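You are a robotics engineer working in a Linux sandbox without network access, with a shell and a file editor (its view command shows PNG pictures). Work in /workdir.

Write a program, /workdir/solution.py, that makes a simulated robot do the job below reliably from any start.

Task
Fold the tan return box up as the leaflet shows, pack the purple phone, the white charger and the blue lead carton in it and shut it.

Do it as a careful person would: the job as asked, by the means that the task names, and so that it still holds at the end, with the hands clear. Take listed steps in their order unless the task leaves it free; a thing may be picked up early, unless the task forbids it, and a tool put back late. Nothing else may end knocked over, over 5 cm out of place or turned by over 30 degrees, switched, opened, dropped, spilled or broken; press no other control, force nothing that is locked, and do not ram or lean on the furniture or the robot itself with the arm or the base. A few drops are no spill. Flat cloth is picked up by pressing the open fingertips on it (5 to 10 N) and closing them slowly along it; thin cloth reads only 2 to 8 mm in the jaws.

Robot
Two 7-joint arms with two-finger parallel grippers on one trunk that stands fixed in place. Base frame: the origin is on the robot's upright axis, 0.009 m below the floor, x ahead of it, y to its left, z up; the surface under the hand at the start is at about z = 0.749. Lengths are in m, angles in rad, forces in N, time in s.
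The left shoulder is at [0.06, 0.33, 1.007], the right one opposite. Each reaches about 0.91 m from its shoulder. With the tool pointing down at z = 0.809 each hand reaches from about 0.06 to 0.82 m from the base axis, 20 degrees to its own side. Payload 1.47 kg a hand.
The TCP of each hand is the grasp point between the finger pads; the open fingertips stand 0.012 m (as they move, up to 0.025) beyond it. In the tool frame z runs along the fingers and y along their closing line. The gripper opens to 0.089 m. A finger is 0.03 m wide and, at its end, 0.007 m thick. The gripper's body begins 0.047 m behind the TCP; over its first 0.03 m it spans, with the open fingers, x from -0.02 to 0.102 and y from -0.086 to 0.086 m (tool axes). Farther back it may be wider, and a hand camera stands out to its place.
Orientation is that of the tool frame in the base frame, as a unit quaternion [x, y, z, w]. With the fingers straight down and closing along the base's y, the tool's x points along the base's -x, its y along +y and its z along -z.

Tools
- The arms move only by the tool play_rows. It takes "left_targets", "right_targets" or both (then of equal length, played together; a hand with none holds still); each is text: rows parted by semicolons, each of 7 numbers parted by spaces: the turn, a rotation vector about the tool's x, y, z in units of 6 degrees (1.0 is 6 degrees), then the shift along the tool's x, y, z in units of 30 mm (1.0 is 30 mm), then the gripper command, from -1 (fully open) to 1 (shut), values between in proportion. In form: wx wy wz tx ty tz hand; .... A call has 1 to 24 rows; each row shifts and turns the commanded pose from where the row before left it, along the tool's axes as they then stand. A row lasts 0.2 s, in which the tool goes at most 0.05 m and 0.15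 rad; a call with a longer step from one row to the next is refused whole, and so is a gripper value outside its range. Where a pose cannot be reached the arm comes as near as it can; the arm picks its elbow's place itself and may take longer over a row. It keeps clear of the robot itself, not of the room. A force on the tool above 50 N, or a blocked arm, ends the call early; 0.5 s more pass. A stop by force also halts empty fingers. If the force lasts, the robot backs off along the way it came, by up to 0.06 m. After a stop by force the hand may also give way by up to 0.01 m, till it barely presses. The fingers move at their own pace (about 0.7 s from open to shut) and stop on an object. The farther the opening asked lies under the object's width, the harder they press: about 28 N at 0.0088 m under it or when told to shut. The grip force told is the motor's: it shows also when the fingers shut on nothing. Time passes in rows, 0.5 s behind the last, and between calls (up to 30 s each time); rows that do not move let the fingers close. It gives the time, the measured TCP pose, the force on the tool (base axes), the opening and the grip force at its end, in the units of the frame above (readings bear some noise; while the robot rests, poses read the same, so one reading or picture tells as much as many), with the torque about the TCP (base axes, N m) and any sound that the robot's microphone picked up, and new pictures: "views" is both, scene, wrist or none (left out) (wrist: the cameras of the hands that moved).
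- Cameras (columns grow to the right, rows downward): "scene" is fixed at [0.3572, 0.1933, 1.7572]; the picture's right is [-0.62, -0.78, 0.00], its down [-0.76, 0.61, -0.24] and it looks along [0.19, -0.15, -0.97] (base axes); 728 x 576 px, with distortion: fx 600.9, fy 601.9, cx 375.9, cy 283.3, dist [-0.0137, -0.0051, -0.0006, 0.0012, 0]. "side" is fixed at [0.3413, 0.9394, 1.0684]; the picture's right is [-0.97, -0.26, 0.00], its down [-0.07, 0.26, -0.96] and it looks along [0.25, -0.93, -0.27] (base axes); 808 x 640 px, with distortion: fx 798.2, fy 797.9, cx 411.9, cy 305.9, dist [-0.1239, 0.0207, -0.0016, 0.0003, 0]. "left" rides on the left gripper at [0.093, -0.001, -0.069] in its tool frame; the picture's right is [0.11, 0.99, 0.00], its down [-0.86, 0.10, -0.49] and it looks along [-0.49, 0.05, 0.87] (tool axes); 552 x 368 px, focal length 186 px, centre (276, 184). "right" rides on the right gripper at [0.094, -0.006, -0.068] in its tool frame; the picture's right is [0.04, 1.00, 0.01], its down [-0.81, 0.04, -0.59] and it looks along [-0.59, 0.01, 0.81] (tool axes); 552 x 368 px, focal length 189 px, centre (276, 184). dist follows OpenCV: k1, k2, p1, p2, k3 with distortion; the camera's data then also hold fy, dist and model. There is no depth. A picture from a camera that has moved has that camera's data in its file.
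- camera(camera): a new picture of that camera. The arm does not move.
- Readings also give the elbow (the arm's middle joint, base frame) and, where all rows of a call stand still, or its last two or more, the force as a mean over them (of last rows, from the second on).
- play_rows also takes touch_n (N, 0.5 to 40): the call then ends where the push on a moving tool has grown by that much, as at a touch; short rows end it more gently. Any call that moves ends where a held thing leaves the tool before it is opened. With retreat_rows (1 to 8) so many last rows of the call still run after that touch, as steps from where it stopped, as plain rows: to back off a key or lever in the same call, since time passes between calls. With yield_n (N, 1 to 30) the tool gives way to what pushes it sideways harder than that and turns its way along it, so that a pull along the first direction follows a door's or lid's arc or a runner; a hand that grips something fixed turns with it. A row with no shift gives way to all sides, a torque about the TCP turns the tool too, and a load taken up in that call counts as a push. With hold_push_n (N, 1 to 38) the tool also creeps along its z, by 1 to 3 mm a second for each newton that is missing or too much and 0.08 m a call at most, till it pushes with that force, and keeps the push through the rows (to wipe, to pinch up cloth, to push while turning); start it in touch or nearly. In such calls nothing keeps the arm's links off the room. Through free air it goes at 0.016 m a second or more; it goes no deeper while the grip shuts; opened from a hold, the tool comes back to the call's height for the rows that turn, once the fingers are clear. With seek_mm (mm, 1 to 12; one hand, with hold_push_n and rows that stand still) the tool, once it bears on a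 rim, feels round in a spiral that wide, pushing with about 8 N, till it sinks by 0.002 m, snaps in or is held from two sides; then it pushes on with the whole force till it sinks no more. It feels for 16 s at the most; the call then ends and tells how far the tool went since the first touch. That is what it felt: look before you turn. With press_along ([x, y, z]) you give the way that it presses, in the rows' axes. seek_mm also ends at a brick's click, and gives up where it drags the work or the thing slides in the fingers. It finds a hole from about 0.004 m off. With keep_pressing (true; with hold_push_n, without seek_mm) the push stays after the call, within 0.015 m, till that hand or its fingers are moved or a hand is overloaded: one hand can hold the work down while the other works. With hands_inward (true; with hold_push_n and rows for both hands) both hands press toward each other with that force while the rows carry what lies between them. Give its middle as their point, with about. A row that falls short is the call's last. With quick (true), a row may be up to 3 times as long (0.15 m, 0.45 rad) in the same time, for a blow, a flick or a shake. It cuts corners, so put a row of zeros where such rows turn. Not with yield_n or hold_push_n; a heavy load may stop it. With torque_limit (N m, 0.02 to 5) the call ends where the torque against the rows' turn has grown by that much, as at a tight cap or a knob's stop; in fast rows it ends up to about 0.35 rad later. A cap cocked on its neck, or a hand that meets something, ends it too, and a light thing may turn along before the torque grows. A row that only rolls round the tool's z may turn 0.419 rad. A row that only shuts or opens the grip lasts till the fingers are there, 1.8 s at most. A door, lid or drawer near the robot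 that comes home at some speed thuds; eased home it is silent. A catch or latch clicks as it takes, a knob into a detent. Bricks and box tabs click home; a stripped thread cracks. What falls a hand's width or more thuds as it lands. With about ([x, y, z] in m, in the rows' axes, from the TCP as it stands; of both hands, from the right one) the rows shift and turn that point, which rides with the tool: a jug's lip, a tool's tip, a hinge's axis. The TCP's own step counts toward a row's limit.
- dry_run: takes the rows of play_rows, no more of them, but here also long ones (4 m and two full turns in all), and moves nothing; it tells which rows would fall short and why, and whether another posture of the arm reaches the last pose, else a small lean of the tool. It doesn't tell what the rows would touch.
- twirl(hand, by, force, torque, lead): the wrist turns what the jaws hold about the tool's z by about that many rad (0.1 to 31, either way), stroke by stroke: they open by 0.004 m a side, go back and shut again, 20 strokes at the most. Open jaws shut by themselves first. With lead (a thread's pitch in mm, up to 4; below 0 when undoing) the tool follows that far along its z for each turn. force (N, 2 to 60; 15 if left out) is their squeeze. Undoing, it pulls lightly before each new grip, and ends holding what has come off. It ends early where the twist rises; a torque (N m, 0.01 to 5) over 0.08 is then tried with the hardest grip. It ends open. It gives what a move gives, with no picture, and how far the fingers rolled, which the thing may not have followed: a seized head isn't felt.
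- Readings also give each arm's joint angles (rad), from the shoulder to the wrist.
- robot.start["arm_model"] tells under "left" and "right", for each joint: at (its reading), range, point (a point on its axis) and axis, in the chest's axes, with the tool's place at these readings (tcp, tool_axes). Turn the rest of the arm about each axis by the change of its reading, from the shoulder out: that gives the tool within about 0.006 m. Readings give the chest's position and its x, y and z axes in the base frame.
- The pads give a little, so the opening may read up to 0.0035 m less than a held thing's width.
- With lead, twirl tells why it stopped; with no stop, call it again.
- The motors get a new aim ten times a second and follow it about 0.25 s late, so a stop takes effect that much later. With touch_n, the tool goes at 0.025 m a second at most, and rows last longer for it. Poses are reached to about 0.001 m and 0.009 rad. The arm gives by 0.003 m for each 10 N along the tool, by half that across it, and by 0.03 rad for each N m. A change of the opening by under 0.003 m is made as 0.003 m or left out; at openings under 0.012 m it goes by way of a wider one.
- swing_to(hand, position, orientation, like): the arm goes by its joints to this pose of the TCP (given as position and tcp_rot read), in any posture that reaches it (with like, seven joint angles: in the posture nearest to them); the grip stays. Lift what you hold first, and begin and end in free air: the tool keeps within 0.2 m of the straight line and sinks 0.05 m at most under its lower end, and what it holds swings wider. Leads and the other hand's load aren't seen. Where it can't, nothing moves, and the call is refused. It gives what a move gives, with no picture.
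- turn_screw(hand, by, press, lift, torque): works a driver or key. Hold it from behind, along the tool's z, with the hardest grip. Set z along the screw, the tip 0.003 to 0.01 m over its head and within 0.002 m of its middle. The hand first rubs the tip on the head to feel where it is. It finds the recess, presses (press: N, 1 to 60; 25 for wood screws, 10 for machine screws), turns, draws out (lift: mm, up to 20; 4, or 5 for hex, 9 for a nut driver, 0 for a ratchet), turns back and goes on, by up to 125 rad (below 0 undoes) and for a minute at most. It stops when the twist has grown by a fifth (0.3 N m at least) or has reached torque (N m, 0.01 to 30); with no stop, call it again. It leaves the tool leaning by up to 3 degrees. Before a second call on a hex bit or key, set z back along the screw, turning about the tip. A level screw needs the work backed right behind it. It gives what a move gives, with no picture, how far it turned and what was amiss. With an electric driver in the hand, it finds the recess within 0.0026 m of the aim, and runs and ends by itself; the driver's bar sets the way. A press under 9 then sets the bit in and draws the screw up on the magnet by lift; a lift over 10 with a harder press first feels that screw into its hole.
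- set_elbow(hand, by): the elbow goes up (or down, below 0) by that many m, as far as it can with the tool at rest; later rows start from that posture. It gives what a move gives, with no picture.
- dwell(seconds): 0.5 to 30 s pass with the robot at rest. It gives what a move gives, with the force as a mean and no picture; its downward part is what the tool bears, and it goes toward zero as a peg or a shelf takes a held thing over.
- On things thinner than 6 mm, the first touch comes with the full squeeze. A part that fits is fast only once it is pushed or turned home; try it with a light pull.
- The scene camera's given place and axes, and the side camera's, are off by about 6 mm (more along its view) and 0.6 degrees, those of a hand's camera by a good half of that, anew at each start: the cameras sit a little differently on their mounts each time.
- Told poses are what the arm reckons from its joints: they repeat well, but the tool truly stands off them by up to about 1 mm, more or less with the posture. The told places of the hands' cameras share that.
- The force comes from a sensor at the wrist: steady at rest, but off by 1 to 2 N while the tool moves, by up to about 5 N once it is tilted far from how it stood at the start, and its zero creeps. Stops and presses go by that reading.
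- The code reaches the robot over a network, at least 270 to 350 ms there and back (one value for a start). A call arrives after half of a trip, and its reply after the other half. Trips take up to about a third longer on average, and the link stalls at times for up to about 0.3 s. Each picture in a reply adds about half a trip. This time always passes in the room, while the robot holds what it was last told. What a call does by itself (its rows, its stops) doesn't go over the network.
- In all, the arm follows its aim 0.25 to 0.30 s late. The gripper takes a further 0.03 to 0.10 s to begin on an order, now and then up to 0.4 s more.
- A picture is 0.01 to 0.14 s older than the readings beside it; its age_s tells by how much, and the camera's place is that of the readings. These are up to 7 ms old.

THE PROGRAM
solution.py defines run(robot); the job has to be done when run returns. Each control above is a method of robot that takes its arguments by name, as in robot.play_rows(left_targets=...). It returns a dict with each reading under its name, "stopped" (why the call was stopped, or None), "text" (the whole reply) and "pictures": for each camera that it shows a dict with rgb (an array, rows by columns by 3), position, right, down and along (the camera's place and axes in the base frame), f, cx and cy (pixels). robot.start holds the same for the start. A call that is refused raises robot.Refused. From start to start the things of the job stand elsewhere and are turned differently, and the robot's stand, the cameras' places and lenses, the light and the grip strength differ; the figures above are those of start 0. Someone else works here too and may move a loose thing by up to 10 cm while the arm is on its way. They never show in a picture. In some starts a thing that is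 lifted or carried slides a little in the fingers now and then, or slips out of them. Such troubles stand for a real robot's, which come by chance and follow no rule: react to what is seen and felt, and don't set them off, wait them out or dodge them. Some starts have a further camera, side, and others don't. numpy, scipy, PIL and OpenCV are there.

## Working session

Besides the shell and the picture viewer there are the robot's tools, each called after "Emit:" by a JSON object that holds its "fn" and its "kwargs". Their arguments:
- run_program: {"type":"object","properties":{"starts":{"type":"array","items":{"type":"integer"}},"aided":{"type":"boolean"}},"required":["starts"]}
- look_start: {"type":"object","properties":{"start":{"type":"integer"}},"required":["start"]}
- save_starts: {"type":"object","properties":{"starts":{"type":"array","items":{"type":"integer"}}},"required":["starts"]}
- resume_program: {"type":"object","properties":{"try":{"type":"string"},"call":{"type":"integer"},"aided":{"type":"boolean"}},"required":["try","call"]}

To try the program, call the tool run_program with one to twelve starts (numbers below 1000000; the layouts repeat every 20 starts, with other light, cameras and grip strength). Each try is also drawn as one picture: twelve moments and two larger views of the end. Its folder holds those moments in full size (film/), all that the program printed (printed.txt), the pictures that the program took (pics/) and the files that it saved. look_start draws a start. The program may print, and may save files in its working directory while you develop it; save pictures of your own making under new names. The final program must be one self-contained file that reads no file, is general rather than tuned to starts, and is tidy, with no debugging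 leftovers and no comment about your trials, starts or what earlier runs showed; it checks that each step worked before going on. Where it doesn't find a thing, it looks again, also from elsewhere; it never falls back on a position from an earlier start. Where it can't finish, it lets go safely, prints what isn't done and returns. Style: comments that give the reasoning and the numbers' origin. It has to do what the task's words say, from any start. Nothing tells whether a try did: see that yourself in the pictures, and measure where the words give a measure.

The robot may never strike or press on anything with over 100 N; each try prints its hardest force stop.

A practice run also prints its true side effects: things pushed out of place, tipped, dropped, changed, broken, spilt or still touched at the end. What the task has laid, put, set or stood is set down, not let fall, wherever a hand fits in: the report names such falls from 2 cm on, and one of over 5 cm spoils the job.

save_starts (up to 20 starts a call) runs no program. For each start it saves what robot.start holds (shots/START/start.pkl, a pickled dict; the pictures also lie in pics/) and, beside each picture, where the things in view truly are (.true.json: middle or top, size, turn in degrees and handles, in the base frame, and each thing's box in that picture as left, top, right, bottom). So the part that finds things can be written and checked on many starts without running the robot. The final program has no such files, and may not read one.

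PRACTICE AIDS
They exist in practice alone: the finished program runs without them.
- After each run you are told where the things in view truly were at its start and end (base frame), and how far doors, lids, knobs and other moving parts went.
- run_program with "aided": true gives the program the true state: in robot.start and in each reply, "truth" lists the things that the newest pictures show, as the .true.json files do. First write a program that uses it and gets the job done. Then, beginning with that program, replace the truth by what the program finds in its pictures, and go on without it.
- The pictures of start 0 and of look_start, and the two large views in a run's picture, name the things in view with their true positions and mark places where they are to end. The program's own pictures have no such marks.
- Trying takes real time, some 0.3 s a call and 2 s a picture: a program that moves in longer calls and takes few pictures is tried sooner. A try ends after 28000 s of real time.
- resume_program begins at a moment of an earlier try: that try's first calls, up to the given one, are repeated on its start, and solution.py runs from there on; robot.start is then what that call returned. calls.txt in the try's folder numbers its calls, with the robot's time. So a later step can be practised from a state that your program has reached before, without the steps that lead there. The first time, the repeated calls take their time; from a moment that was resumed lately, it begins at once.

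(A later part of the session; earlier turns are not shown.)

View /workdir/dev/a.png

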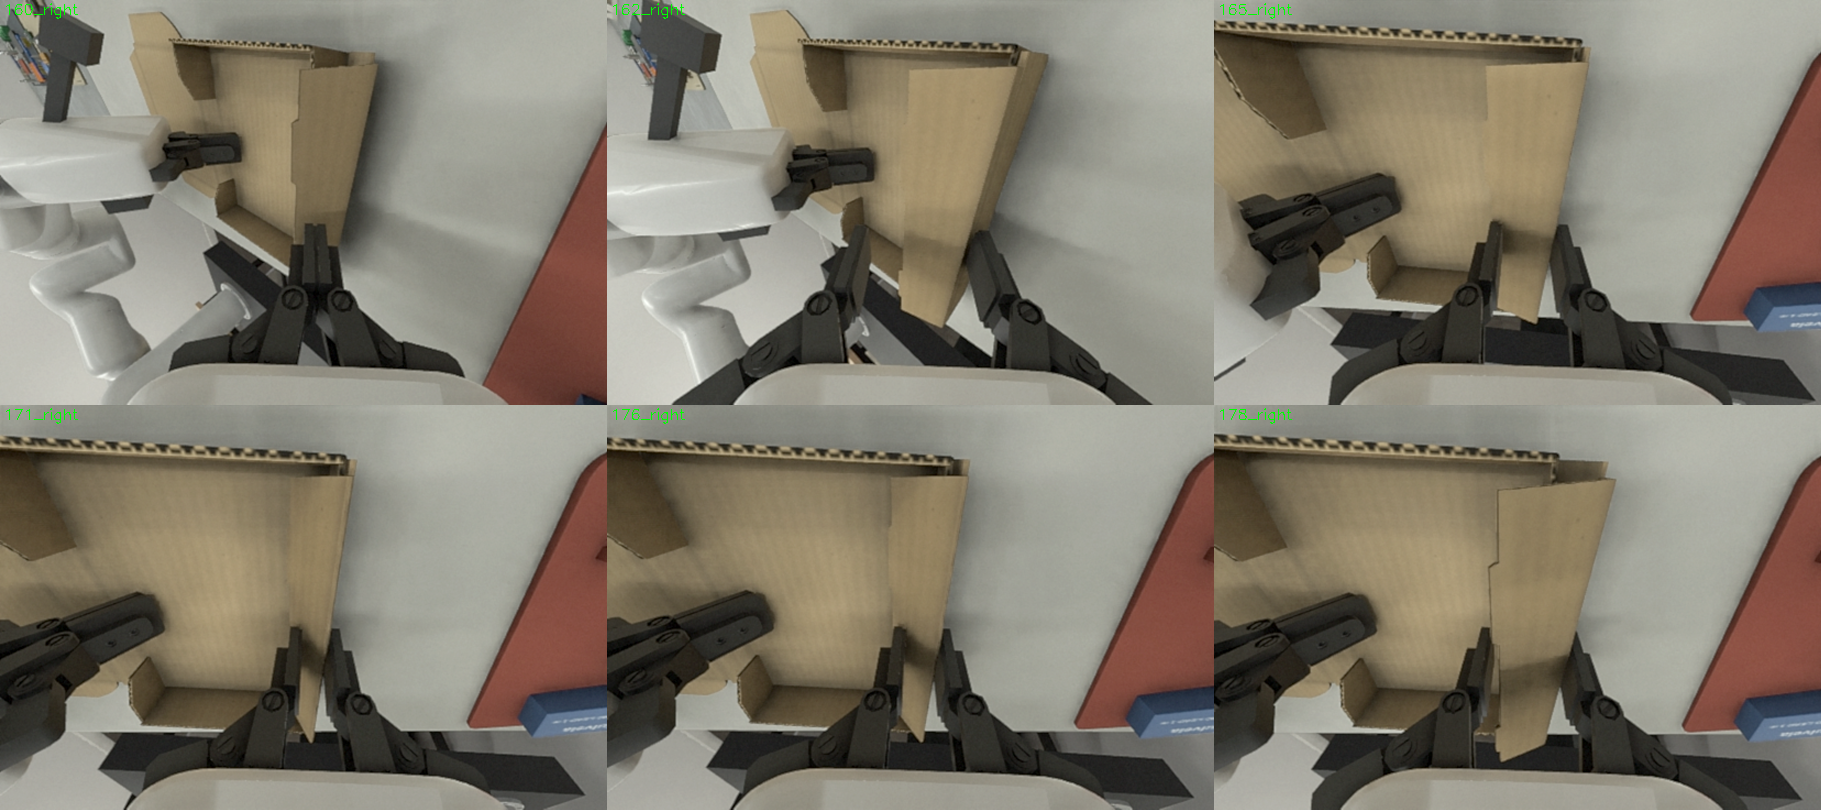

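```bash
cd /workdir && ls && cat dev/lib0.py && ls runs | tail -5
```

```text
dev
p
pics
runs
shots
solution.py
start0
v
import numpy as np, cv2, time, pickle, re
from scipy.spatial.transform import Rotation as Rot
np.set_printoptions(precision=1,suppress=True,linewidth=200)
D=np.pi/180
def rv(v): return Rot.from_rotvec(v).as_matrix()
def lg(R): return Rot.from_matrix(R).as_rotvec()
def Rz(a): return rv([0,0,a*D])
def Rx(a): return rv([a*D,0,0])
def Ry(a): return rv([0,a*D,0])
def cs(a): return np.cos(a*D)
def sn(a): return np.sin(a*D)
def down(cam,lean=0,to=0):
    "fingers down, camera side at azimuth cam; then the wrist leans by lean toward azimuth to"
    return rv(A(-sn(to),cs(to),0)*lean*D)@Rz(cam)@np.diag([1.,-1,-1])
def A(*a): return np.array(a,float)
def reach(g): return np.sqrt(55**2-(g/2-9.2)**2)-29.4
MODEL={'left': {'at': [2.17154, -0.76149, -1.60972, 1.6448, -0.7648, 1.48911, -2.51694], 'range': [[-3.05433, 3.05433], [-2.02458, 2.05949], [-3.05433, 3.05433], [-0.05236, 3.15905], [-3.05433, 3.05433], [-1.65806, 3.10669], [-3.05433, 3.05433]], 'point': [[0.06, 0.33, 0.0], [0.06, 0.33, 0.0], [0.1743, 0.4968, 0.2121], [0.2184, 0.4684, 0.2106], [0.5305, 0.3099, 0.2389], [0.5305, 0.3099, 0.2389], [0.5923, 0.2655, 0.142]], 'axis': [[0.0, 0.0, -1.0], [0.8249, -0.5652, 0.0], [-0.39, -0.5693, -0.7238], [0.3766, 0.6186, -0.6895], [-0.8092, 0.5821, 0.0803], [0.584, 0.8117, 0.0008], [-0.0016, 0.0001, 1.0]], 'slides': [False, False, False, False, False, False, False], 'tcp': [0.5926, 0.2655, -0.0078], 'tool_axes': [[-1.0, -0.0009, -0.0016], [-0.0009, 1.0, -0.0001], [0.0016, -0.0001, -1.0]]}, 'right': {'at': [0.97232, -0.17558, -0.46164, 2.06699, -0.08255, 1.2329, -2.5974], 'range': [[-3.05433, 3.05433], [-2.02458, 2.05949], [-3.05433, 3.05433], [-0.05236, 3.15905], [-3.05433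, 3.05433], [-1.65806, 3.10669], [-3.05433, 3.05433]], 'point': [[0.06, -0.33, 0.0], [0.06, -0.33, 0.0], [0.0312, -0.3723, 0.2885], [0.0766, -0.3472, 0.2967], [0.3782, -0.1721, 0.2562], [0.3782, -0.1721, 0.2562], [0.4433, -0.1327, 0.1592]], 'axis': [[0.0, 0.0, 1.0], [-0.8262, 0.5633, 0.0], [-0.0984, -0.1443, 0.9846], [-0.4928, 0.8667, 0.0778], [0.8072, 0.4887, -0.3312], [-0.5179, 0.8554, -0.0001], [0.0003, 0.0001, -1.0]], 'slides': [False, False, False, False, False, False, False], 'tcp': [0.4433, -0.1327, 0.0094], 'tool_axes': [[-1.0, -0.0002, -0.0003], [-0.0002, 1.0, 0.0001], [0.0003, 0.0001, -1.0]]}}
def fk(m,q):
    R=np.eye(3);t=np.zeros(3);ax=[];pt=[]
    for a,p,d in zip(m['axis'],m['point'],np.array(q)-m['at']):
        a=R@a;p=R@p+t;ax.append(a);pt.append(p); S=rv(a*d); R=S@R; t=S@(t-p)+p
    x=R@m['tcp']+t; ax=np.array(ax)
    return x,np.vstack([np.cross(ax,x-np.array(pt)).T,ax.T])
def split(h,R):
    z=-R[:,2]; ax=np.cross([0,0,1],z); n=np.linalg.norm(ax); t=ax/n*np.arctan2(n,z[2]) if n>1e-9 else ax*0
    x=rv(-t)@R[:,0]; c=np.arctan2(x[1],x[0])/D; lo=150 if h=='left' else -150
    return (c-lo)%360+lo,t

H=('left','right')
class Bot:
    "all in mm; waypoints in the box frame (z=0 table)"
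    def __init__(s,robot):
        s.r=robot; s.T={}; s.log=[]; s.o=robot.start; s.take(robot.start)
        if 'left_position' not in s.o: s.take(robot.dwell(seconds=.5))
        s.g={h:1000*s.o[h+'_finger_gap'] if s.o[h+'_gripper_force']<5 else 0 for h in H}
        s.cmd={h:s.pose(h) for h in H}; s.n=0; s.O=A(0,0,0); s.Q=np.eye(3)
    def frame(s,x,y,z,yaw): s.O=A(x,y,z); s.Q=Rz(yaw)
    def tframe(s,z=None):
        b=s.T['box']; c=A(*b['centre'])*1000; y=b['yaw']; num=0;den=0
        for n,q in (('back wall',(0,74.1)),('front wall',(0,-74.1)),('left side',(-94,0)),('right side',(94,0))):
            if n in s.T and s.T[n]['k']==b['k']:
                d=Rz(y).T@(A(*s.T[n]['pivot'])*1000-c); num+=q[0]*d[1]-q[1]*d[0]; den+=q[0]*d[0]+q[1]*d[1]
        if den: y+=np.clip(np.arctan2(num,den)/D,-.5,.5)
        s.frame(c[0],c[1],s.O[2] if z is None else z,y); print('frame',s.O,round(y,2))
    def take(s,o):
        if 'left_position' in o: s.o=o
        s.k=getattr(s,'k',0)+1
        for t in o.get('truth',[]) or []:
            s.T[t['name'].replace('tan return box ','').replace('tan return ','')]=dict(t,k=s.k)
        return o
    def pose(s,h): return 1000*np.array(s.o[h+'_position']),Rot.from_quat(s.o[h+'_tcp_rot']).as_matrix()
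    def F(s,h): return s.Q.T@np.array(s.o[h+'_wrist_force'])
    def W(s,p,R,g=0,at=(0,0,0),step=40,F=None):
        "waypoint: the point 'at' (tool axes, from the middle of the fingertips) lies at p"
        R=s.Q@R; return (s.O+s.Q@A(*p),R,g,A(*at)+A(0,0,reach(g)),step,None if F is None else s.Q@A(*F))
    def tip(s,h,at=(0,0,0),cmd=False):
        p,R=s.cmd[h] if cmd else s.pose(h); return s.Q.T@(p+R@(A(*at)+A(0,0,reach(s.g[h] if cmd else 1000*s.o[h+'_finger_gap'])))-s.O)
    def rel(s,h,d,g=None,step=40):
        p,R=s.cmd[h]; return (p+s.Q@A(*d),R,s.g[h] if g is None else g,A(0,0,0),step,None)
    def play(s,paths,**kw):
        n=max(map(len,paths.values()))
        for i in range(0,n,24):
            a={}; seg={}
            for h,P in paths.items():
                P=P+[P[-1]]*(n-len(P)); p,R=s.cmd[h]; rows=[]; seg[h]=[(p,R)]
                for q,Q,g in P[i:i+24]:
                    rows.append(' '.join('%.5f'%x for x in [*lg(R.T@Q)/(6*D),*R.T@(q-p)/30,np.clip(1-2*g/88.8,-1,1)])); p,R=q,Q; s.g[h]=g; seg[h].append((p,R))
                a[h+'_targets']=';'.join(rows); s.cmd[h]=(p,R)
            s.take(s.r.play_rows(**a,**kw)); s.n+=1
            extra=[l for l in s.o['text'].split('\n') if not re.match(r'(time_s|left_|right_|chest|(left|right) joints allow|stops so far)',l) and l!=s.o['stopped']]
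            if extra: print('   note:',extra)
            if s.o['stopped']:
                print('   stopped:',s.o['stopped'][:32] if 'as much as was asked' in s.o['stopped'] else s.o['stopped'])
                assert 'passed its limit' not in s.o['stopped']
                for h in paths:
                    m=s.pose(h)[0]; best=None
                    for (p,R),(q,Q) in zip(seg[h],seg[h][1:]):
                        t=np.clip((m-p)@(q-p)/max((q-p)@(q-p),1e-9),0,1); c=(p+t*(q-p),R@rv(t*lg(R.T@Q)))
                        e=np.linalg.norm(c[0]-m)+100*np.linalg.norm(lg(c[1].T@s.pose(h)[1]))
                        if best is None or e<best[0]: best=(e,c)
                    s.cmd[h]=best[1] if "row's line" in s.o['stopped'] else s.pose(h)
                if 'left the tool' in s.o['stopped'] and not getattr(s,'carry',0):
                    k=i+int(re.search(r'row (\d+)',s.o['stopped'])[1]) if 'row ' in s.o['stopped'][:20] else i+24
                    rest={}
                    for h,P in paths.items():
                        P=P[min(k,len(P)-1):]; q,Q,g=P[0]; rest[h]=s.path(h,[(q,Q,g,A(0,0,0),30,None)])+P[1:]
                    for h in H:
                        if h not in paths: q,Q=s.cmd[h]; s.cmd[h]=s.pose(h); rest[h]=s.path(h,[(q,Q,s.g[h],A(0,0,0),30,None)])
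                    return s.play(rest,**kw)
                break
        s.log.append(({k:v for k,v in s.o.items() if k not in('pictures',)},dict(s.cmd),list(paths),kw)); pickle.dump(s.log,open('log.pkl','wb'))
        for h in paths:
            e=s.pose(h)[0]-s.cmd[h][0]
            if np.linalg.norm(e)>2.5 and np.linalg.norm(s.F(h))<2.5: print('   off',h,e); s.cmd[h]=s.pose(h)
        return s.o
    def give(s,h,R,at,F):
        x,J=fk(MODEL[h],s.o[h+'_joint angles']); w=np.r_[F,np.cross(R@at/1000,F)]; z=R[:,2]
        Jt=np.vstack([np.cross(np.eye(3),x+[0,0,1.0]).T,np.eye(3)])
        d=J@(J.T@w/A(1540,1210,915,645,430,720,230))+Jt@(Jt.T@w/A(10700,10700,4870))+np.r_[z*(z@F)/3990+(F-z*(z@F))/11090,w[3:]/31.3]
        return d[:3]*1000,d[3:]
    def path(s,h,W,turn=.13):
        p,R=s.cmd[h]; out=[]
        for q,Q,g,at,step,F in W:
            if F is not None:
                d,r=s.give(h,Q,at,F); q=q-Q@at+d; Q=rv(r)@Q; q=q+Q@at
            (c0,t0),(c1,t1)=split(h,R),split(h,Q); ang=np.hypot((c1-c0)*D,np.linalg.norm(t1-t0))
            a=p+R@at; n=max(1,int(np.ceil(max(np.linalg.norm(q-a)/step,(np.linalg.norm(q-a)+ang*np.linalg.norm(at))/48,ang/turn)-1e-6)))
            while 1:
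                o=[(p,R,g)]
                for k in np.arange(1,n+1)/n:
                    Rk=rv(t0+(t1-t0)*k)@down(c0+(c1-c0)*k); o.append((a+(q-a)*k-Rk@at,Rk,g))
                if max(np.linalg.norm(lg(x[1].T@y[1])) for x,y in zip(o,o[1:]))<.148: break
                n+=1
            out+=o[1:]; p,R=out[-1][:2]
        return out
    def go(s,left=None,right=None,**kw):
        return s.play({h:s.path(h,W) for h,W in(('left',left),('right',right)) if W},**kw)
    def do(s,h,*W,**kw): return s.play({h:s.path(h,W)},**kw)
    def cam(s,*cs):
        for c in cs: s.take(s.r.camera(camera=c)); s.n+=1; s.k-=1
        s.k+=1
    def st(s,tag=''):
        ab=lambda n:''.join(w[0] for w in n.split()).upper() if n!='lid' else 'LID'
        b=s.T['box']
        print(f'[{s.n}] {tag} t={s.o["time_s"]}',*[f'{h[0]}:{s.tip(h)} F{s.F(h)} g{1000*s.o[h+"_finger_gap"]:.1f}' for h in H],
          ' '.join(f'{ab(n)}={t["now"]:.0f}' for n,t in sorted(s.T.items()) if 'now' in t and t['k']==s.k and abs(t['now'])>.5), '| box',s.Q.T@(A(*b['centre'])*1000-s.O),b['yaw'],b['tilt'],'' if b['k']==s.k else 'old')
034_start0
035_start0
036_start0
037_start0
038_start0
```

```bash
cd /workdir && cat dev/prim.py && cat dev/e2.py && cat p v
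```

```text
Z=A(0,0,1)
def hold(b,h,u,v,cam,lean,to,g=0,F=28,z=2.8,high=70):
    R=down(cam,lean,to); at=A(13*np.sign(np.round(-R[2,0],3)),5*np.sign(np.round(-R[2,1],3)),0)
    b.do(h,b.W((u,v,high),R,g,at),b.W((u,v,8),R,g,at),b.W((u,v,z),R,g,at,4),b.W((u,v,z),R,g,at,4,F=(0,0,-F)))
def unhold(b,h,high=70):
    p,R=b.pose(h); b.do(h,(p,R,b.g[h],A(0,0,0),6,None),(p+6*Z,R,b.g[h],A(0,0,0),6,None),(p+high*Z,R,b.g[h],A(0,0,0),40,None))
class Pinch:
    "one finger presses d inside the hinge, the other takes the panel's edge round"
    def __init__(s,b,h,hinge,out,L,cam,d=35,P=18,top=20,z=0,name=None):
        s.__dict__.update(locals()); s.e=A(cs(out),sn(out),0); s.C=A(*hinge,z+4.3)-s.e*(d+5)
        s.sg=np.sign(down(cam)[:,1]@s.e)
    def up(s,a,l):
        "how far up the pad the edge is, and the gap"
        X=A(s.L*cs(a)+1.4*sn(a)+s.d+5,s.L*sn(a)-1.4*cs(a)-2.9); g=X@A(cs(l),sn(l))-5
        if a>90+l: g=((s.d+5)*sn(a)+2.9*cs(a)+1.4-1.5*cs(a-l))/sn(a-l)-5
        return X@A(-sn(l),cs(l))+1.5,g
    def geo(s,a,k=0):
        ls=np.arange(-6,s.top+.01,.05); l=ls[np.argmin([abs(s.up(a,l)[0]-k) for l in ls])] if a<90 else s.top
        return l,s.up(a,l)[1]
    def W(s,l,g,P=None,under=0,up=0,step=40,side=0):
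        P=s.P if P is None else P
        w=s.b.W(s.C+up*Z,down(s.cam,-l,s.out),g,(0,-s.sg*(g/2+5),-1.5),step,F=-P*Z+s.e*side); return w[:2]+(g-under,)+w[3:]
    def grip(s,g): return s.b.rel(s.h,(0,0,0),g)
    def land(s,high=70,clear=4,bias=.3):
        l,g=s.geo(0); g+=clear; l-=bias; b=s.b
        w=s.W(l,g,0,step=3); mid=w[0]+w[1]@(A(0,0,reach(g))-w[3]); spread=s.P*(g/2-9.2)/(reach(g)+29.4)/6
        b.do(s.h,s.W(l,g,0,up=high),s.W(l,g,0,up=6),w,(mid,w[1],g,A(0,0,reach(g)),3,-9*Z))
    def st(s,t):
        b=s.b;h=s.h;T=b.T; ax=np.cross(Z,s.e)
        print(f'[{b.n}] {t}',b.tip(h),'F',b.F(h),'gap %.1f/%.1f'%(1000*b.o[h+'_finger_gap'],b.g[h]),'Tq %.2f'%(-ax@b.Q.T@A(*b.o[h+'_wrist_torque'])),'grip',b.o[h+'_gripper_force'],s.name,T[s.name]['now'] if s.name in T and T[s.name]['k']==b.k else '?',b.Q.T@(A(*T['box']['centre'])*1000-b.O),T['box']['yaw'])
class Arc:
    "the inner pad of one finger takes a raised edge round"
    def __init__(s,b,h,hinge,out,L,cam,T=4.5,N=6,g=44,lean=8,name=None):
        s.__dict__.update(locals()); s.e=A(cs(out),sn(out),0); s.hinge=A(*hinge,1.4)
        s.at=A(0,g/2*np.sign(down(cam)[:,1]@s.e),0)
    st=Pinch.st
    def P(s,a,step=8,T=None,N=None):
        rad=s.e*cs(a)+Z*sn(a); tan=-s.e*sn(a)+Z*cs(a); R=down(s.cam,np.interp(a,[50,110],[s.lean,0]),s.out)
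        N=np.interp(a,[25,55],[s.N,0]) if N is None else N; T=s.T if T is None else T
        k=np.interp(a,[40,80],[s.k,8])
        p=s.hinge+s.L*rad-1.4*tan+k*(R[:,2] if a<85 else -rad)
        return s.b.W(p,R,s.g,s.at,step,F=-N*rad+T*tan)
    def approach(s,a0,high=70):
        b=s.b; p=s.hinge*A(1,1,0)+s.e*(s.L+6); R=down(s.cam,s.lean,s.out); W=lambda p,st,F=None:b.W(p,R,s.g,s.at,st,F); s.k=min(8,s.L*sn(a0)-1)
        return [W(p+high*Z,40),W(p+8*Z,40),W(p+1*Z,4),s.P(a0,3,T=0)]

def wait(b,t): b.take(b.r.dwell(seconds=t)); b.n+=1
def fold(b,h,name,hinge,out,L,cam,to,T=4.5):
    f=Pinch(b,h,hinge,out,L,cam,name=name); f.land(); l0,g0=f.geo(0); un=6
    at=lambda a,k,g:(lambda l,gg:f.W(l,gg,under=gg-g))(*f.geo(a,k))
    b.do(h,f.grip(g0-un)); f.st('shut')
    b.do(h,*[at(a,0,g0-un-3.5*(a>10)) for a in (2,6,11,16,21,26,31,31,31,31,31,31,31,31)]); f.st('31')
    b.do(h,at(22,0,g0-un-3.5),at(15,0,g0-un),f.W(2,g0+8,0),f.W(0,g0+8,0,up=6)); f.st('off')
    f=Arc(b,h,hinge,out,L,cam,name=name,T=T)
    b.do(h,*f.approach(10)[1:],*[f.P(a) for a in np.linspace(15,to,14)]); wait(b,3); f.st('over')
    b.do(h,*[f.P(a,T=0) for a in np.linspace(to,75,7)]); b.do(h,b.rel(h,(0,0,45))); f.st('free')
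def ear(b,h,su,sv,cam,to=155,z=17,r=33,lean=0):
    R=down(cam,lean,215); piv=A(su*97,sv*70.8,z)
    def P(a,off=0,up=0,step=10):
        d=A(-su*sn(a),sv*cs(a),0); n=A(su*cs(a),sv*sn(a),0)
        return b.W(piv+r*d+n*(1.4+off)+A(su*6.5*np.clip((90-a)/20,-1,1),sv*14,0)+up*Z,R,0,step=step)
    name={1:'right',-1:'left'}[su]+{1:' back',-1:' front'}[sv]+' ear'
    b.do(h,P(0,46,45,40),P(0,46,0,20),*[P(a) for a in np.linspace(0,to,9)]); wait(b,2.5); print(name,b.T.get(name,{}).get('now'),b.F(h))
    b.do(h,P(120),P(90,3),P(90,3,45,20)); print('   free',b.T.get(name,{}).get('now'))
def chain(a,be,r,off=1.4):
    "point r along the inner wall, on its outer face"
    d=lambda x:A(0,-cs(x),sn(x)); n=A(0,-sn(a+be),-cs(a+be))
    return A(0,-74.1,1.4)+38.1*d(a)+6.7*d(a+be/2)+r*d(a+be)+off*n,n
def fst(b,h,t):
    g=lambda n:'%.0f'%b.T[n]['now'] if n in b.T and b.T[n]['k']==b.k else '?'
    print(f'[{b.n}] {t}',b.tip(h),'F',b.F(h),'gap %.1f/%.1f'%(1000*b.o[h+'_finger_gap'],b.g[h]),'grip',b.o[h+'_gripper_force'],'ABC',g('front wall'),g('wall top'),g('inner wall'),'S',g('left side'),g('right side'),'E',g('left front ear'),g('right front ear'),(b.Q.T@(A(*b.T['box']['centre'])*1000-b.O))[:2],b.T['box']['yaw'])
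def front1(b,h,cam):
    st=lambda t:fst(b,h,t)
    pinch(b,h,(0,-115.5),-90,39.7,cam,20,st=st,strokes=2); sg=np.sign(-down(cam)[1,1]); e=A(0,-1,0)
    def W(p,lean,g,step=10,F=None): return b.W(p,down(cam,lean,-90),g,(0,sg*g/2,0),step,F)
    o=[W((0,-162,8),7,44),W((0,-162,.8),7,44,4),W((0,-154,.8),7,44,3)]
    for a,be,k,lean,g,N in ((2,18,5,8,44,3),(10,26,5,12,44,3),(25,28,6,15,44,2),(40,28,6,15,44,1),(55,28,7,15,34,0),(70,28,8,12,24,0)):
        p,n=chain(a,be,36.3); o.append(W(p+k*down(cam,lean,-90)[:,2],lean,g,F=-2.5*n-N*e))
    b.do(h,*o); st('70'); assert b.T['front wall']['now']>30
    o=[]
    for a,be in ((82,28),(90,30),(90,50),(90,70),(90,90),(90,105),(90,120),(90,132)):
        p,n=chain(a,be,28); o.append(W(p,5,24,F=-n*(2.5 if be<40 else 6) if be<100 else -8*Z))
        if be in(30,90,132): b.do(h,*o); o=[]; st(be)
    b.cam('right'); wait(b,3); st('held')
    b.do(h,*[W(chain(a,be,28,3)[0],5,24) for a,be in ((90,110),(85,85),(70,70),(50,65),(42,60))]); st('free')
def front2(b,h,cam):
    st=lambda t:fst(b,h,t); sg=np.sign(-down(cam)[1,1])
    def W(p,lean,g,step=10,F=None): return b.W(p,down(cam,lean,-90),g,(0,sg*g/2,0),step,F)
    wall=lambda a,r:A(0,-74.1,1.4)+r*A(0,-cs(a),sn(a))+1.4*A(0,-sn(a),-cs(a))
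    b.do(h,W((0,-115,85),20,70,30),W((0,-115,45),44,70,20),W(wall(35,32),44,70),*[W(wall(a,32),44,70,F=5*A(0,sn(a),cs(a))) for a in (55,70,89)]); st('wall'); b.cam('right')
    F=A(0,6,0)
    b.do(h,*[W(wall(89,32),44,g,F=F) for g in (61,52,43,34,34)]); st('34')
    b.do(h,W(wall(89,32),8,34,F=F)); st('upright'); b.cam('right')
    for z,g in ((23,28),(18,22),(15,16),(14,10)):
        b.do(h,W((0,-75.5,z),4 if g>20 else 0,g,3,F=F*(g>20))); st(g)
    b.do(h,b.rel(h,(0,0,0),0)); st('shut'); b.cam('right')


def pinch(b,h,hinge,out,L,cam,rise=19,P=26,st=print,strokes=1):
    e=A(cs(out),sn(out),0); sg=np.sign(down(cam)[:,1]@e)
    def W(z,g,under=0,P=P,up=0,back=0,step=40,both=False,N=0):
        a=np.arcsin((z+k0)/L)/D
        E=A(*hinge,z)+e*(L*cs(a)+1.4*sn(a)+back); l=np.arcsin((z-2.8)/(g+5))/D-.3*(z==0); R=down(cam,-l,out)
        y=0 if both else -(g/2+5)
        w=b.W(E+R[:,1]*sg*(y-g/2)+up*Z,R,g,(0,sg*y,0),step,F=-P*Z-N*e); return w[:2]+(g-under,)+w[3:]
    for i in range(strokes):
        k0=3.5*i
        b.do(h,*[W(0,80,0,0,70,4)][i:],W(0,80,0,0,6,4),W(0,80,0,0,0,4,3),W(0,80,0,10,0,4,3,True))
        b.do(h,b.rel(h,(0,0,0),70)); st('shut')
        o=[W(1.2,76.5,6.5)]+[W(rise*f,73-3.3*k,6.3,N=3) for k,f in enumerate((.25,.55,.8,1))]
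        b.do(h,*o); st('top'); wait(b,3); st('held')
        if b.o[h+'_gripper_force']<8: raise RuntimeError('lost')
        b.do(h,W(rise*.65,65,5,20),W(rise*.4,67,3,10),W(5,76,0,0,0,4),W(0,80,0,0,8,5)); st('off')

def pinch2(b,h,hinge,out,L,cam,to=56,P=24,st=print,g0=87,side=5,show=25):
    e=A(cs(out),sn(out),0); sg=np.sign(down(cam)[:,1]@e); E0=A(*hinge,0)+e*L
    def land(g,up=0,P=0,step=40,back=4):
        R=down(cam,np.arcsin(2.8/(g+5))/D+.3,out)
        return b.W(E0+e*back-R[:,1]*sg*g/2+up*Z,R,g,step=step,F=-P*Z)
    b.do(h,land(g0,70),land(g0,6),land(g0,0,0,3),land(g0,0,10,3))
    b.do(h,b.rel(h,(0,0,0),g0-10)); st('shut')
    d=1000*b.o[h+'_finger_gap']+1.5-L+5; C=A(*hinge,2.8)-e*d
    def W(a,cmd,P=P,side=side):
        X=A(d+L*cs(a)+1.4*sn(a),L*sn(a)-2.8); g=np.hypot(*X)-5; l=np.arctan2(X[1],X[0])/D
        w=b.W(C,down(cam,-l,out),g,(0,-sg*(g/2+5),0),F=-P*Z+side*e*min(1,a/20)); return w[:2]+(cmd,)+w[3:]
    cmd=lambda a:g0-10-3.1*np.searchsorted([5,30,45,60],a)
    o=[W(1.7,g0-10)]
    for a in [a for a in (7,15,22,28,34,40,45,50,55) if a<to]:
        o.append(W(a,cmd(a)))
        if a>show: b.do(h,*o); o=[]; st(a)
    wait(b,3); st('held')
    b.do(h,W(a*.7,cmd(a*.7)+3.1,16,3),W(a*.45,g0-4,6,0),land(g0,12,back=2)); st('off')
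def ch(a,B,C,r,off=1.4):
    d=lambda x:A(0,-cs(x),sn(x)); n=A(0,-sn(a+B+C),-cs(a+B+C))
    return A(0,-74.1,1.4)+38.1*d(a)+6.7*d(a+B)+r*d(a+B+C)+off*n,n
def front0(b,h,cam):
    st=lambda t:fst(b,h,t); sg=np.sign(-down(cam)[1,1]); e=A(0,-1,0)
    def W(p,lean,step=10,F=None,g=44): return b.W(p,down(cam,lean,-90),g,(0,sg*g/2,0),step,F)
    b.do(h,W((0,-161,70),2,40),W((0,-161,6),2,40),W((0,-161,0),2,3,-3*Z)); st('land')
    o=[W((0,-155.2,0),2,3,-3*Z)]+[W((0,-155.2,0),2,3,-3*Z-12*e)]*3
    for a,be,lean,N in ((1,1,2,10),(3,6,3,10),(4,14,5,10),(5,24,7,9),(6,34,8,8),(10,42,8,7),(18,45,8,6),(28,45,8,6)):
        p,n=chain(a,be,36.3); o.append(W(p,lean,F=N*A(0,cs(a),-sn(a))))
    b.do(h,*o); wait(b,2); st('first'); assert b.T['front wall']['now']>20
    o=[W(chain(25,10,36.3)[0],8),W(chain(14,0,40)[0],8),W((0,-158,8),8)]
    for a,be,k,lean,N in ((16,10,12,10,3),(28,16,12,12,3),(42,16,12,10,2),(56,16,13,6,0)):
        p,n=chain(a,be,36.3); o.append(W(p+k*down(cam,lean,-90)[:,2],lean,F=-n*2.5-N*e))
    for a,be,r,lean,g in ((70,16,22,3,44),(76,16,20,0,36),(76,16,20,0,27),(76,16,20,0,18),(76,14,20,0,12)):
        p,n=chain(a,be,r); o.append(W(p,lean,F=-n*2.5,g=g))
    G=lambda a,B,C,g=0,step=10:b.W(ch(a,B,C,0,0)[0],down(cam,a+B+C-90,90),g,(0,0,20),step)
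    b.do(h,*o,G(76,7,7,12)); st('up'); b.do(h,b.rel(h,(0,0,0),0)); st('grip'); b.cam('right')
    b.do(h,*[G(a,12,C) for a,C in ((65,18),(52,34),(39,50),(26,66))]); st('half')
    b.do(h,*[G(a,12,C) for a,C in ((13,83),(1,99))]); st('down'); b.cam('right'); wait(b,2); st('held')
    b.do(h,G(15,8,75),G(30,3,62)); st('back')
    b.do(h,b.rel(h,(0,0,0),24)); st('open'); b.do(h,b.rel(h,(0,3,28))); st('free'); b.cam('right')
def roll(b,h,cam):
    st=lambda t:fst(b,h,t); sg=np.sign(-down(cam)[1,1])
    def W(a,B,C,lean,F=0,off=0,up=0,step=10):
        back=a+B+C>180+lean; p,n=ch(a,B,C,31-13*back,1.4+off)
        return b.W(p+up*Z,down(cam,lean,-90),0,(0,sg*6.5*(1 if back else -1),0),step,F=-F*(n if a+B+C<180 else Z))
    b.do(h,W(26,1,54,0,0,14,22),W(26,1,54,0,0,14,22),W(26,1,54,0,0,14),W(26,1,54,0),W(42,5,66,0,2),W(58,7,74,0,3),W(74,9,80,3,4),W(88,9,80,10,4)); st('up'); b.cam('right')
    b.do(h,W(88,14,96,22,6)); st('110')
    b.do(h,W(88,26,98,33,7),W(88,38,98,36,9)); st('136'); b.cam('right')
    b.do(h,W(88,48,98,36,9)); st('146'); b.cam('right'); wait(b,2); st('held')
    b.do(h,W(88,30,85,36,3),W(80,24,68,36),W(62,20,56,36,0,4),W(50,20,54,36,0,10)); st('free'); b.cam('right')
def brace(b,h,F):
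    "add a force to what the hand already applies"
    p,R=b.cmd[h]; at=A(0,0,reach(b.g[h])); return (p+R@at,R,b.g[h],at,40,b.Q@A(*F))
def fold2(b,h,name,hinge,out,L,cam,to,T=20,N=14,holder=None):
    e=A(cs(out),sn(out),0); sg=np.sign(down(cam)[:,1]@e); H0=A(*hinge,1.4)
    def st(t): print(f'[{b.n}] {t}',b.tip(h),'F',b.F(h),'gap %.1f'%(1000*b.o[h+'_finger_gap']),name,b.T[name]['now'] if name in b.T and b.T[name]['k']==b.k else '?',(b.Q.T@(A(*b.T['box']['centre'])*1000-b.O))[:2],b.T['box']['yaw'],'H',b.F(holder))
    def W(p,lean,step=10,F=None,g=44): return b.W(p,down(cam,lean,out),g,(0,sg*g/2,0),step,F)
    rad=lambda a:e*cs(a)+Z*sn(a); tan=lambda a:Z*cs(a)-e*sn(a); P=lambda a,r=L:H0+r*rad(a)-1.4*tan(a)
    pinch(b,h,hinge,out,L,cam,st=st); b.cam(h)
    b.do(h,W(P(0,L+5)+8*Z,8),W(P(0,L+5)+Z,8,4))
    o=[W(P(a)+min(8,L*sn(a)-1)*down(cam,l,out)[:,2],l,F=-n*rad(a)+t*tan(a)) for a,l,n,t in ((10,8,7,0),(17,8,7,3),(26,10,6,4.5),(38,10,3,4.5),(52,8,0,4.5),(66,6,0,4.5),(80,3,0,4.5))]
    o+=[W(P(a,L-8),0,F=5*tan(a)) for a in np.arange(95,to+1,(to-95)/np.ceil((to-95)/15))]
    b.do(h,*o); wait(b,1); st(to)
    b.do(h,*[W(P(a,L-8),0) for a in np.linspace(to-10,to*.45,6)],W(P(to*.45,L-8)+30*Z,0,20)); st('free')
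def over(b,h,name,hinge,out,L,cam,a0,steps,a1=80,t=2,lean=0):
    e=A(cs(out),sn(out),0); sg=np.sign(down(cam)[:,1]@e); H0=A(*hinge,1.4)
    rad=lambda a:e*cs(a)+Z*sn(a); tan=lambda a:Z*cs(a)-e*sn(a); P=lambda a,r=L:H0+r*rad(a)-1.4*tan(a)
    S=lambda a,f,off=0,up=0,step=10:b.W((P(a,L-6) if a>90 else P(a)-6*Z)+off*e+up*Z,down(cam,lean,-90),0,(0,-sg*6.5,0),step,f*tan(a))
    o=[S(a0,0,8,40,40),S(a0,0,8),S(a0,0),S(90,3)]
    for a,f in steps:
        b.do(h,*o,S(a,f)); o=[]; b.st(a)
    wait(b,t); b.st('held')
    b.do(h,*[S(x,0) for x in np.linspace(a-8,a1,5)],S(a1,0,6),S(a1,0,6,40,20)); b.st('free')
def front2(b,h,cam):
    st=lambda t:fst(b,h,t); sg=np.sign(-down(cam)[1,1])
    def W(p,lean,g,step=10,F=None): return b.W(p,down(cam,lean,-90),g,(0,sg*g/2,0),step,F)
    wall=lambda a,r,off=0:A(0,-74.1,1.4)+r*A(0,-cs(a),sn(a))+(1.4+off)*A(0,-sn(a),-cs(a))
    b.do(h,W((0,-120,70),38,0,20),W((0,-125,60),38,60,20),W((0,-125,60),38,60,20),W(wall(40,36,4),38,60,15),*[W(wall(a,35),38,60,F=3*A(0,sn(a),cs(a))) for a in (55,72,89)]); st('wall'); b.cam('right')
    F=A(0,4,0)
    b.do(h,*[W(wall(89,35),38,g,F=F) for g in (52,44,36,30,30)]); st('30')
    b.do(h,W(wall(89,35),3,30,F=F)); st('upright'); b.cam('right')
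    for z,g in ((28,24),(22,18),(18,13),(18,8)):
        b.do(h,W((0,-75.5,z),2 if g>20 else 0,g,3,F=F*.5)); st(g)
    b.cam('right')
    for k in range(3): b.do(h,b.rel(h,(0,0,-4),step=2)); st('down')
    b.do(h,b.rel(h,(0,0,0),16)); st('open'); b.cam('right')
def run(robot):
    b=Bot(robot); b.cam('right'); b.tframe(749); W=b.W; b.st()
    front2(b,'right',0)
    b.do('right',b.rel('right',(0,0,0),40)); fst(b,'right','wide');b.cam('right')
#!/bin/bash
cd /workdir; d=$(ls -d runs/*/ | tail -${1:-1} | head -1); echo $d; cut -c1-220 ${d}printed.txt | grep -v '^ *$'
#!/usr/bin/env python3
"v run pattern [cols] [scale] [x0 y0 x1 y1]"
import sys,glob,cv2,numpy as np,re
a=sys.argv
d=sorted(glob.glob('/workdir/runs/*/'))[-1] if a[1]=='-' else glob.glob(f'/workdir/runs/{int(a[1]):03d}_*/')[0]
f=[x for x in sorted(glob.glob(d+'pics/*.png')+glob.glob(d+'*.png')+glob.glob(d+'film/*.png')) if re.search(a[2],x[len(d):]) and '/000_' not in x]
cols=int(a[3]) if len(a)>3 else 3; sc=float(a[4]) if len(a)>4 else 1
ims=[]
for x in f:
    im=cv2.imread(x)
    if len(a)>5: x0,y0,x1,y1=map(int,a[5:9]); im=im[y0:y1,x0:x1]
    im=(255*(im/255.)**.75).astype(np.uint8)
    im=cv2.resize(im,None,fx=sc,fy=sc,interpolation=cv2.INTER_CUBIC if sc>1 else cv2.INTER_AREA); cv2.putText(im,x.split('/')[-1][:-4],(3,14),0,.5,(0,255,0),1); ims.append(im)
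h=max(i.shape[0] for i in ims); w=max(i.shape[1] for i in ims); cols=min(cols,len(ims))
o=np.zeros((h*-(-len(ims)//cols),w*cols,3),np.uint8)
for k,i in enumerate(ims): o[k//cols*h:k//cols*h+i.shape[0],k%cols*w:k%cols*w+i.shape[1]]=i
cv2.imwrite('/workdir/dev/a.png',o); print(len(f),o.shape)
```

```bash
cd /workdir && ./p && cat runs/038_start0/calls.txt | tail -25 | cut -c1-150 && ./v - 'pics.*right' 3 1.1
```

```text
runs/038_start0/
frame [556. 164. 749.] 0.86
[1]  t=282.5 l:[ 2.3 45.6  3.7] F[-1.1  0.7 28.6] g0.0 r:[  0.5 -98.7  65.9] F[-0.4  0.8  0.4] g0.0 FW=48 IW=73 LBE=91 LFE=93 LS=92 RBE=88 RFE=86 RS=87 WT=2 | box [0. 0. 2.] 1.0 0 
[2] wall [ -0.6 -50.3  55. ] F [-1.  -2.4 -0.1] gap 60.7/60.0 grip 1.7 ABC 89 2 73 S 92 86 E 93 89 [0. 0.] 1.0
[4] 30 [ -0.3 -61.6  46.2] F [-0.1 -1.6  0.5] gap 30.4/30.0 grip 1.3 ABC 90 2 73 S 92 86 E 93 90 [0. 0.] 1.0
[5] upright [ -1.  -58.9  38.3] F [-0.7 -3.8  0.6] gap 30.4/30.0 grip 1.6 ABC 91 5 100 S 92 86 E 93 92 [0. 0.] 1.0
[7] 24 [ -0.7 -61.1  37.7] F [-6.7 -6.2 13.2] gap 25.7/24.0 grip 5.4 ABC 91 5 105 S 92 86 E 98 97 [0. 1.] 1.0
[8] 18 [ -0.5 -63.4  36.9] F [-11.5  -9.8  22.3] gap 20.8/18.0 grip 7.9 ABC 91 5 111 S 92 86 E 105 104 [0. 1.] 1.0
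[9] 13 [  1.8 -66.4  27.9] F [-3.8 -5.8 12.7] gap 15.5/13.0 grip 5.6 ABC 91 10 136 S 92 88 E 92 90 [1. 1.] 1.0
[10] 8 [  2.  -66.6  27.6] F [-1.6 -2.5 10.8] gap 15.2/8.0 grip 16.4 ABC 91 10 137 S 92 88 E 92 90 [1. 1.] 1.0
[12] down [  1.9 -66.6  27.5] F [-4.7 -4.7 16.6] gap 15.2/8.0 grip 15.6 ABC 91 10 137 S 92 88 E 92 90 [1. 1.] 1.0
[13] down [  1.9 -66.6  26.8] F [-7.7 -7.3 22.4] gap 14.9/8.0 grip 15.1 ABC 91 12 137 S 92 88 E 92 90 [1. 1.] 1.0
[14] down [  2.2 -67.   26.1] F [-9.8 -9.2 27.9] gap 14.5/8.0 grip 15.5 ABC 91 16 136 S 92 88 E 91 90 [1. 1.] 1.0
[15] open [  1.9 -66.1  28.7] F [ 0.1 -0.2  2.9] gap 18.8/16.0 grip 5.3 ABC 88 8 132 S 92 89 E 91 89 [1. 1.] 1.0
   off right [ 2.2  2.  19. ]
[17] wide [  2.  -67.4  26.4] F [-1.2 -1.5 -0.6] gap 40.3/40.0 grip 0.6 ABC 71 4 81 S 92 87 E 91 87 [1. 1.] 1.0
113 273.7 s play_rows
114 275.1 s play_rows
115 275.5 s camera
116 276.7 s play_rows
117 277.0 s camera
118 280.1 s dwell
119 282.5 s play_rows
120 282.8 s camera
121 286.7 s play_rows
122 287.0 s camera
123 289.1 s play_rows
124 290.9 s play_rows
125 291.2 s camera
126 293.1 s play_rows
127 294.6 s play_rows
128 296.7 s play_rows
129 298.3 s play_rows
130 298.7 s camera
131 300.1 s play_rows
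132 301.4 s play_rows
133 303.2 s play_rows
134 306.0 s play_rows
135 306.4 s camera
136 308.0 s play_rows
137 308.3 s camera
6 (810, 1821, 3)
```

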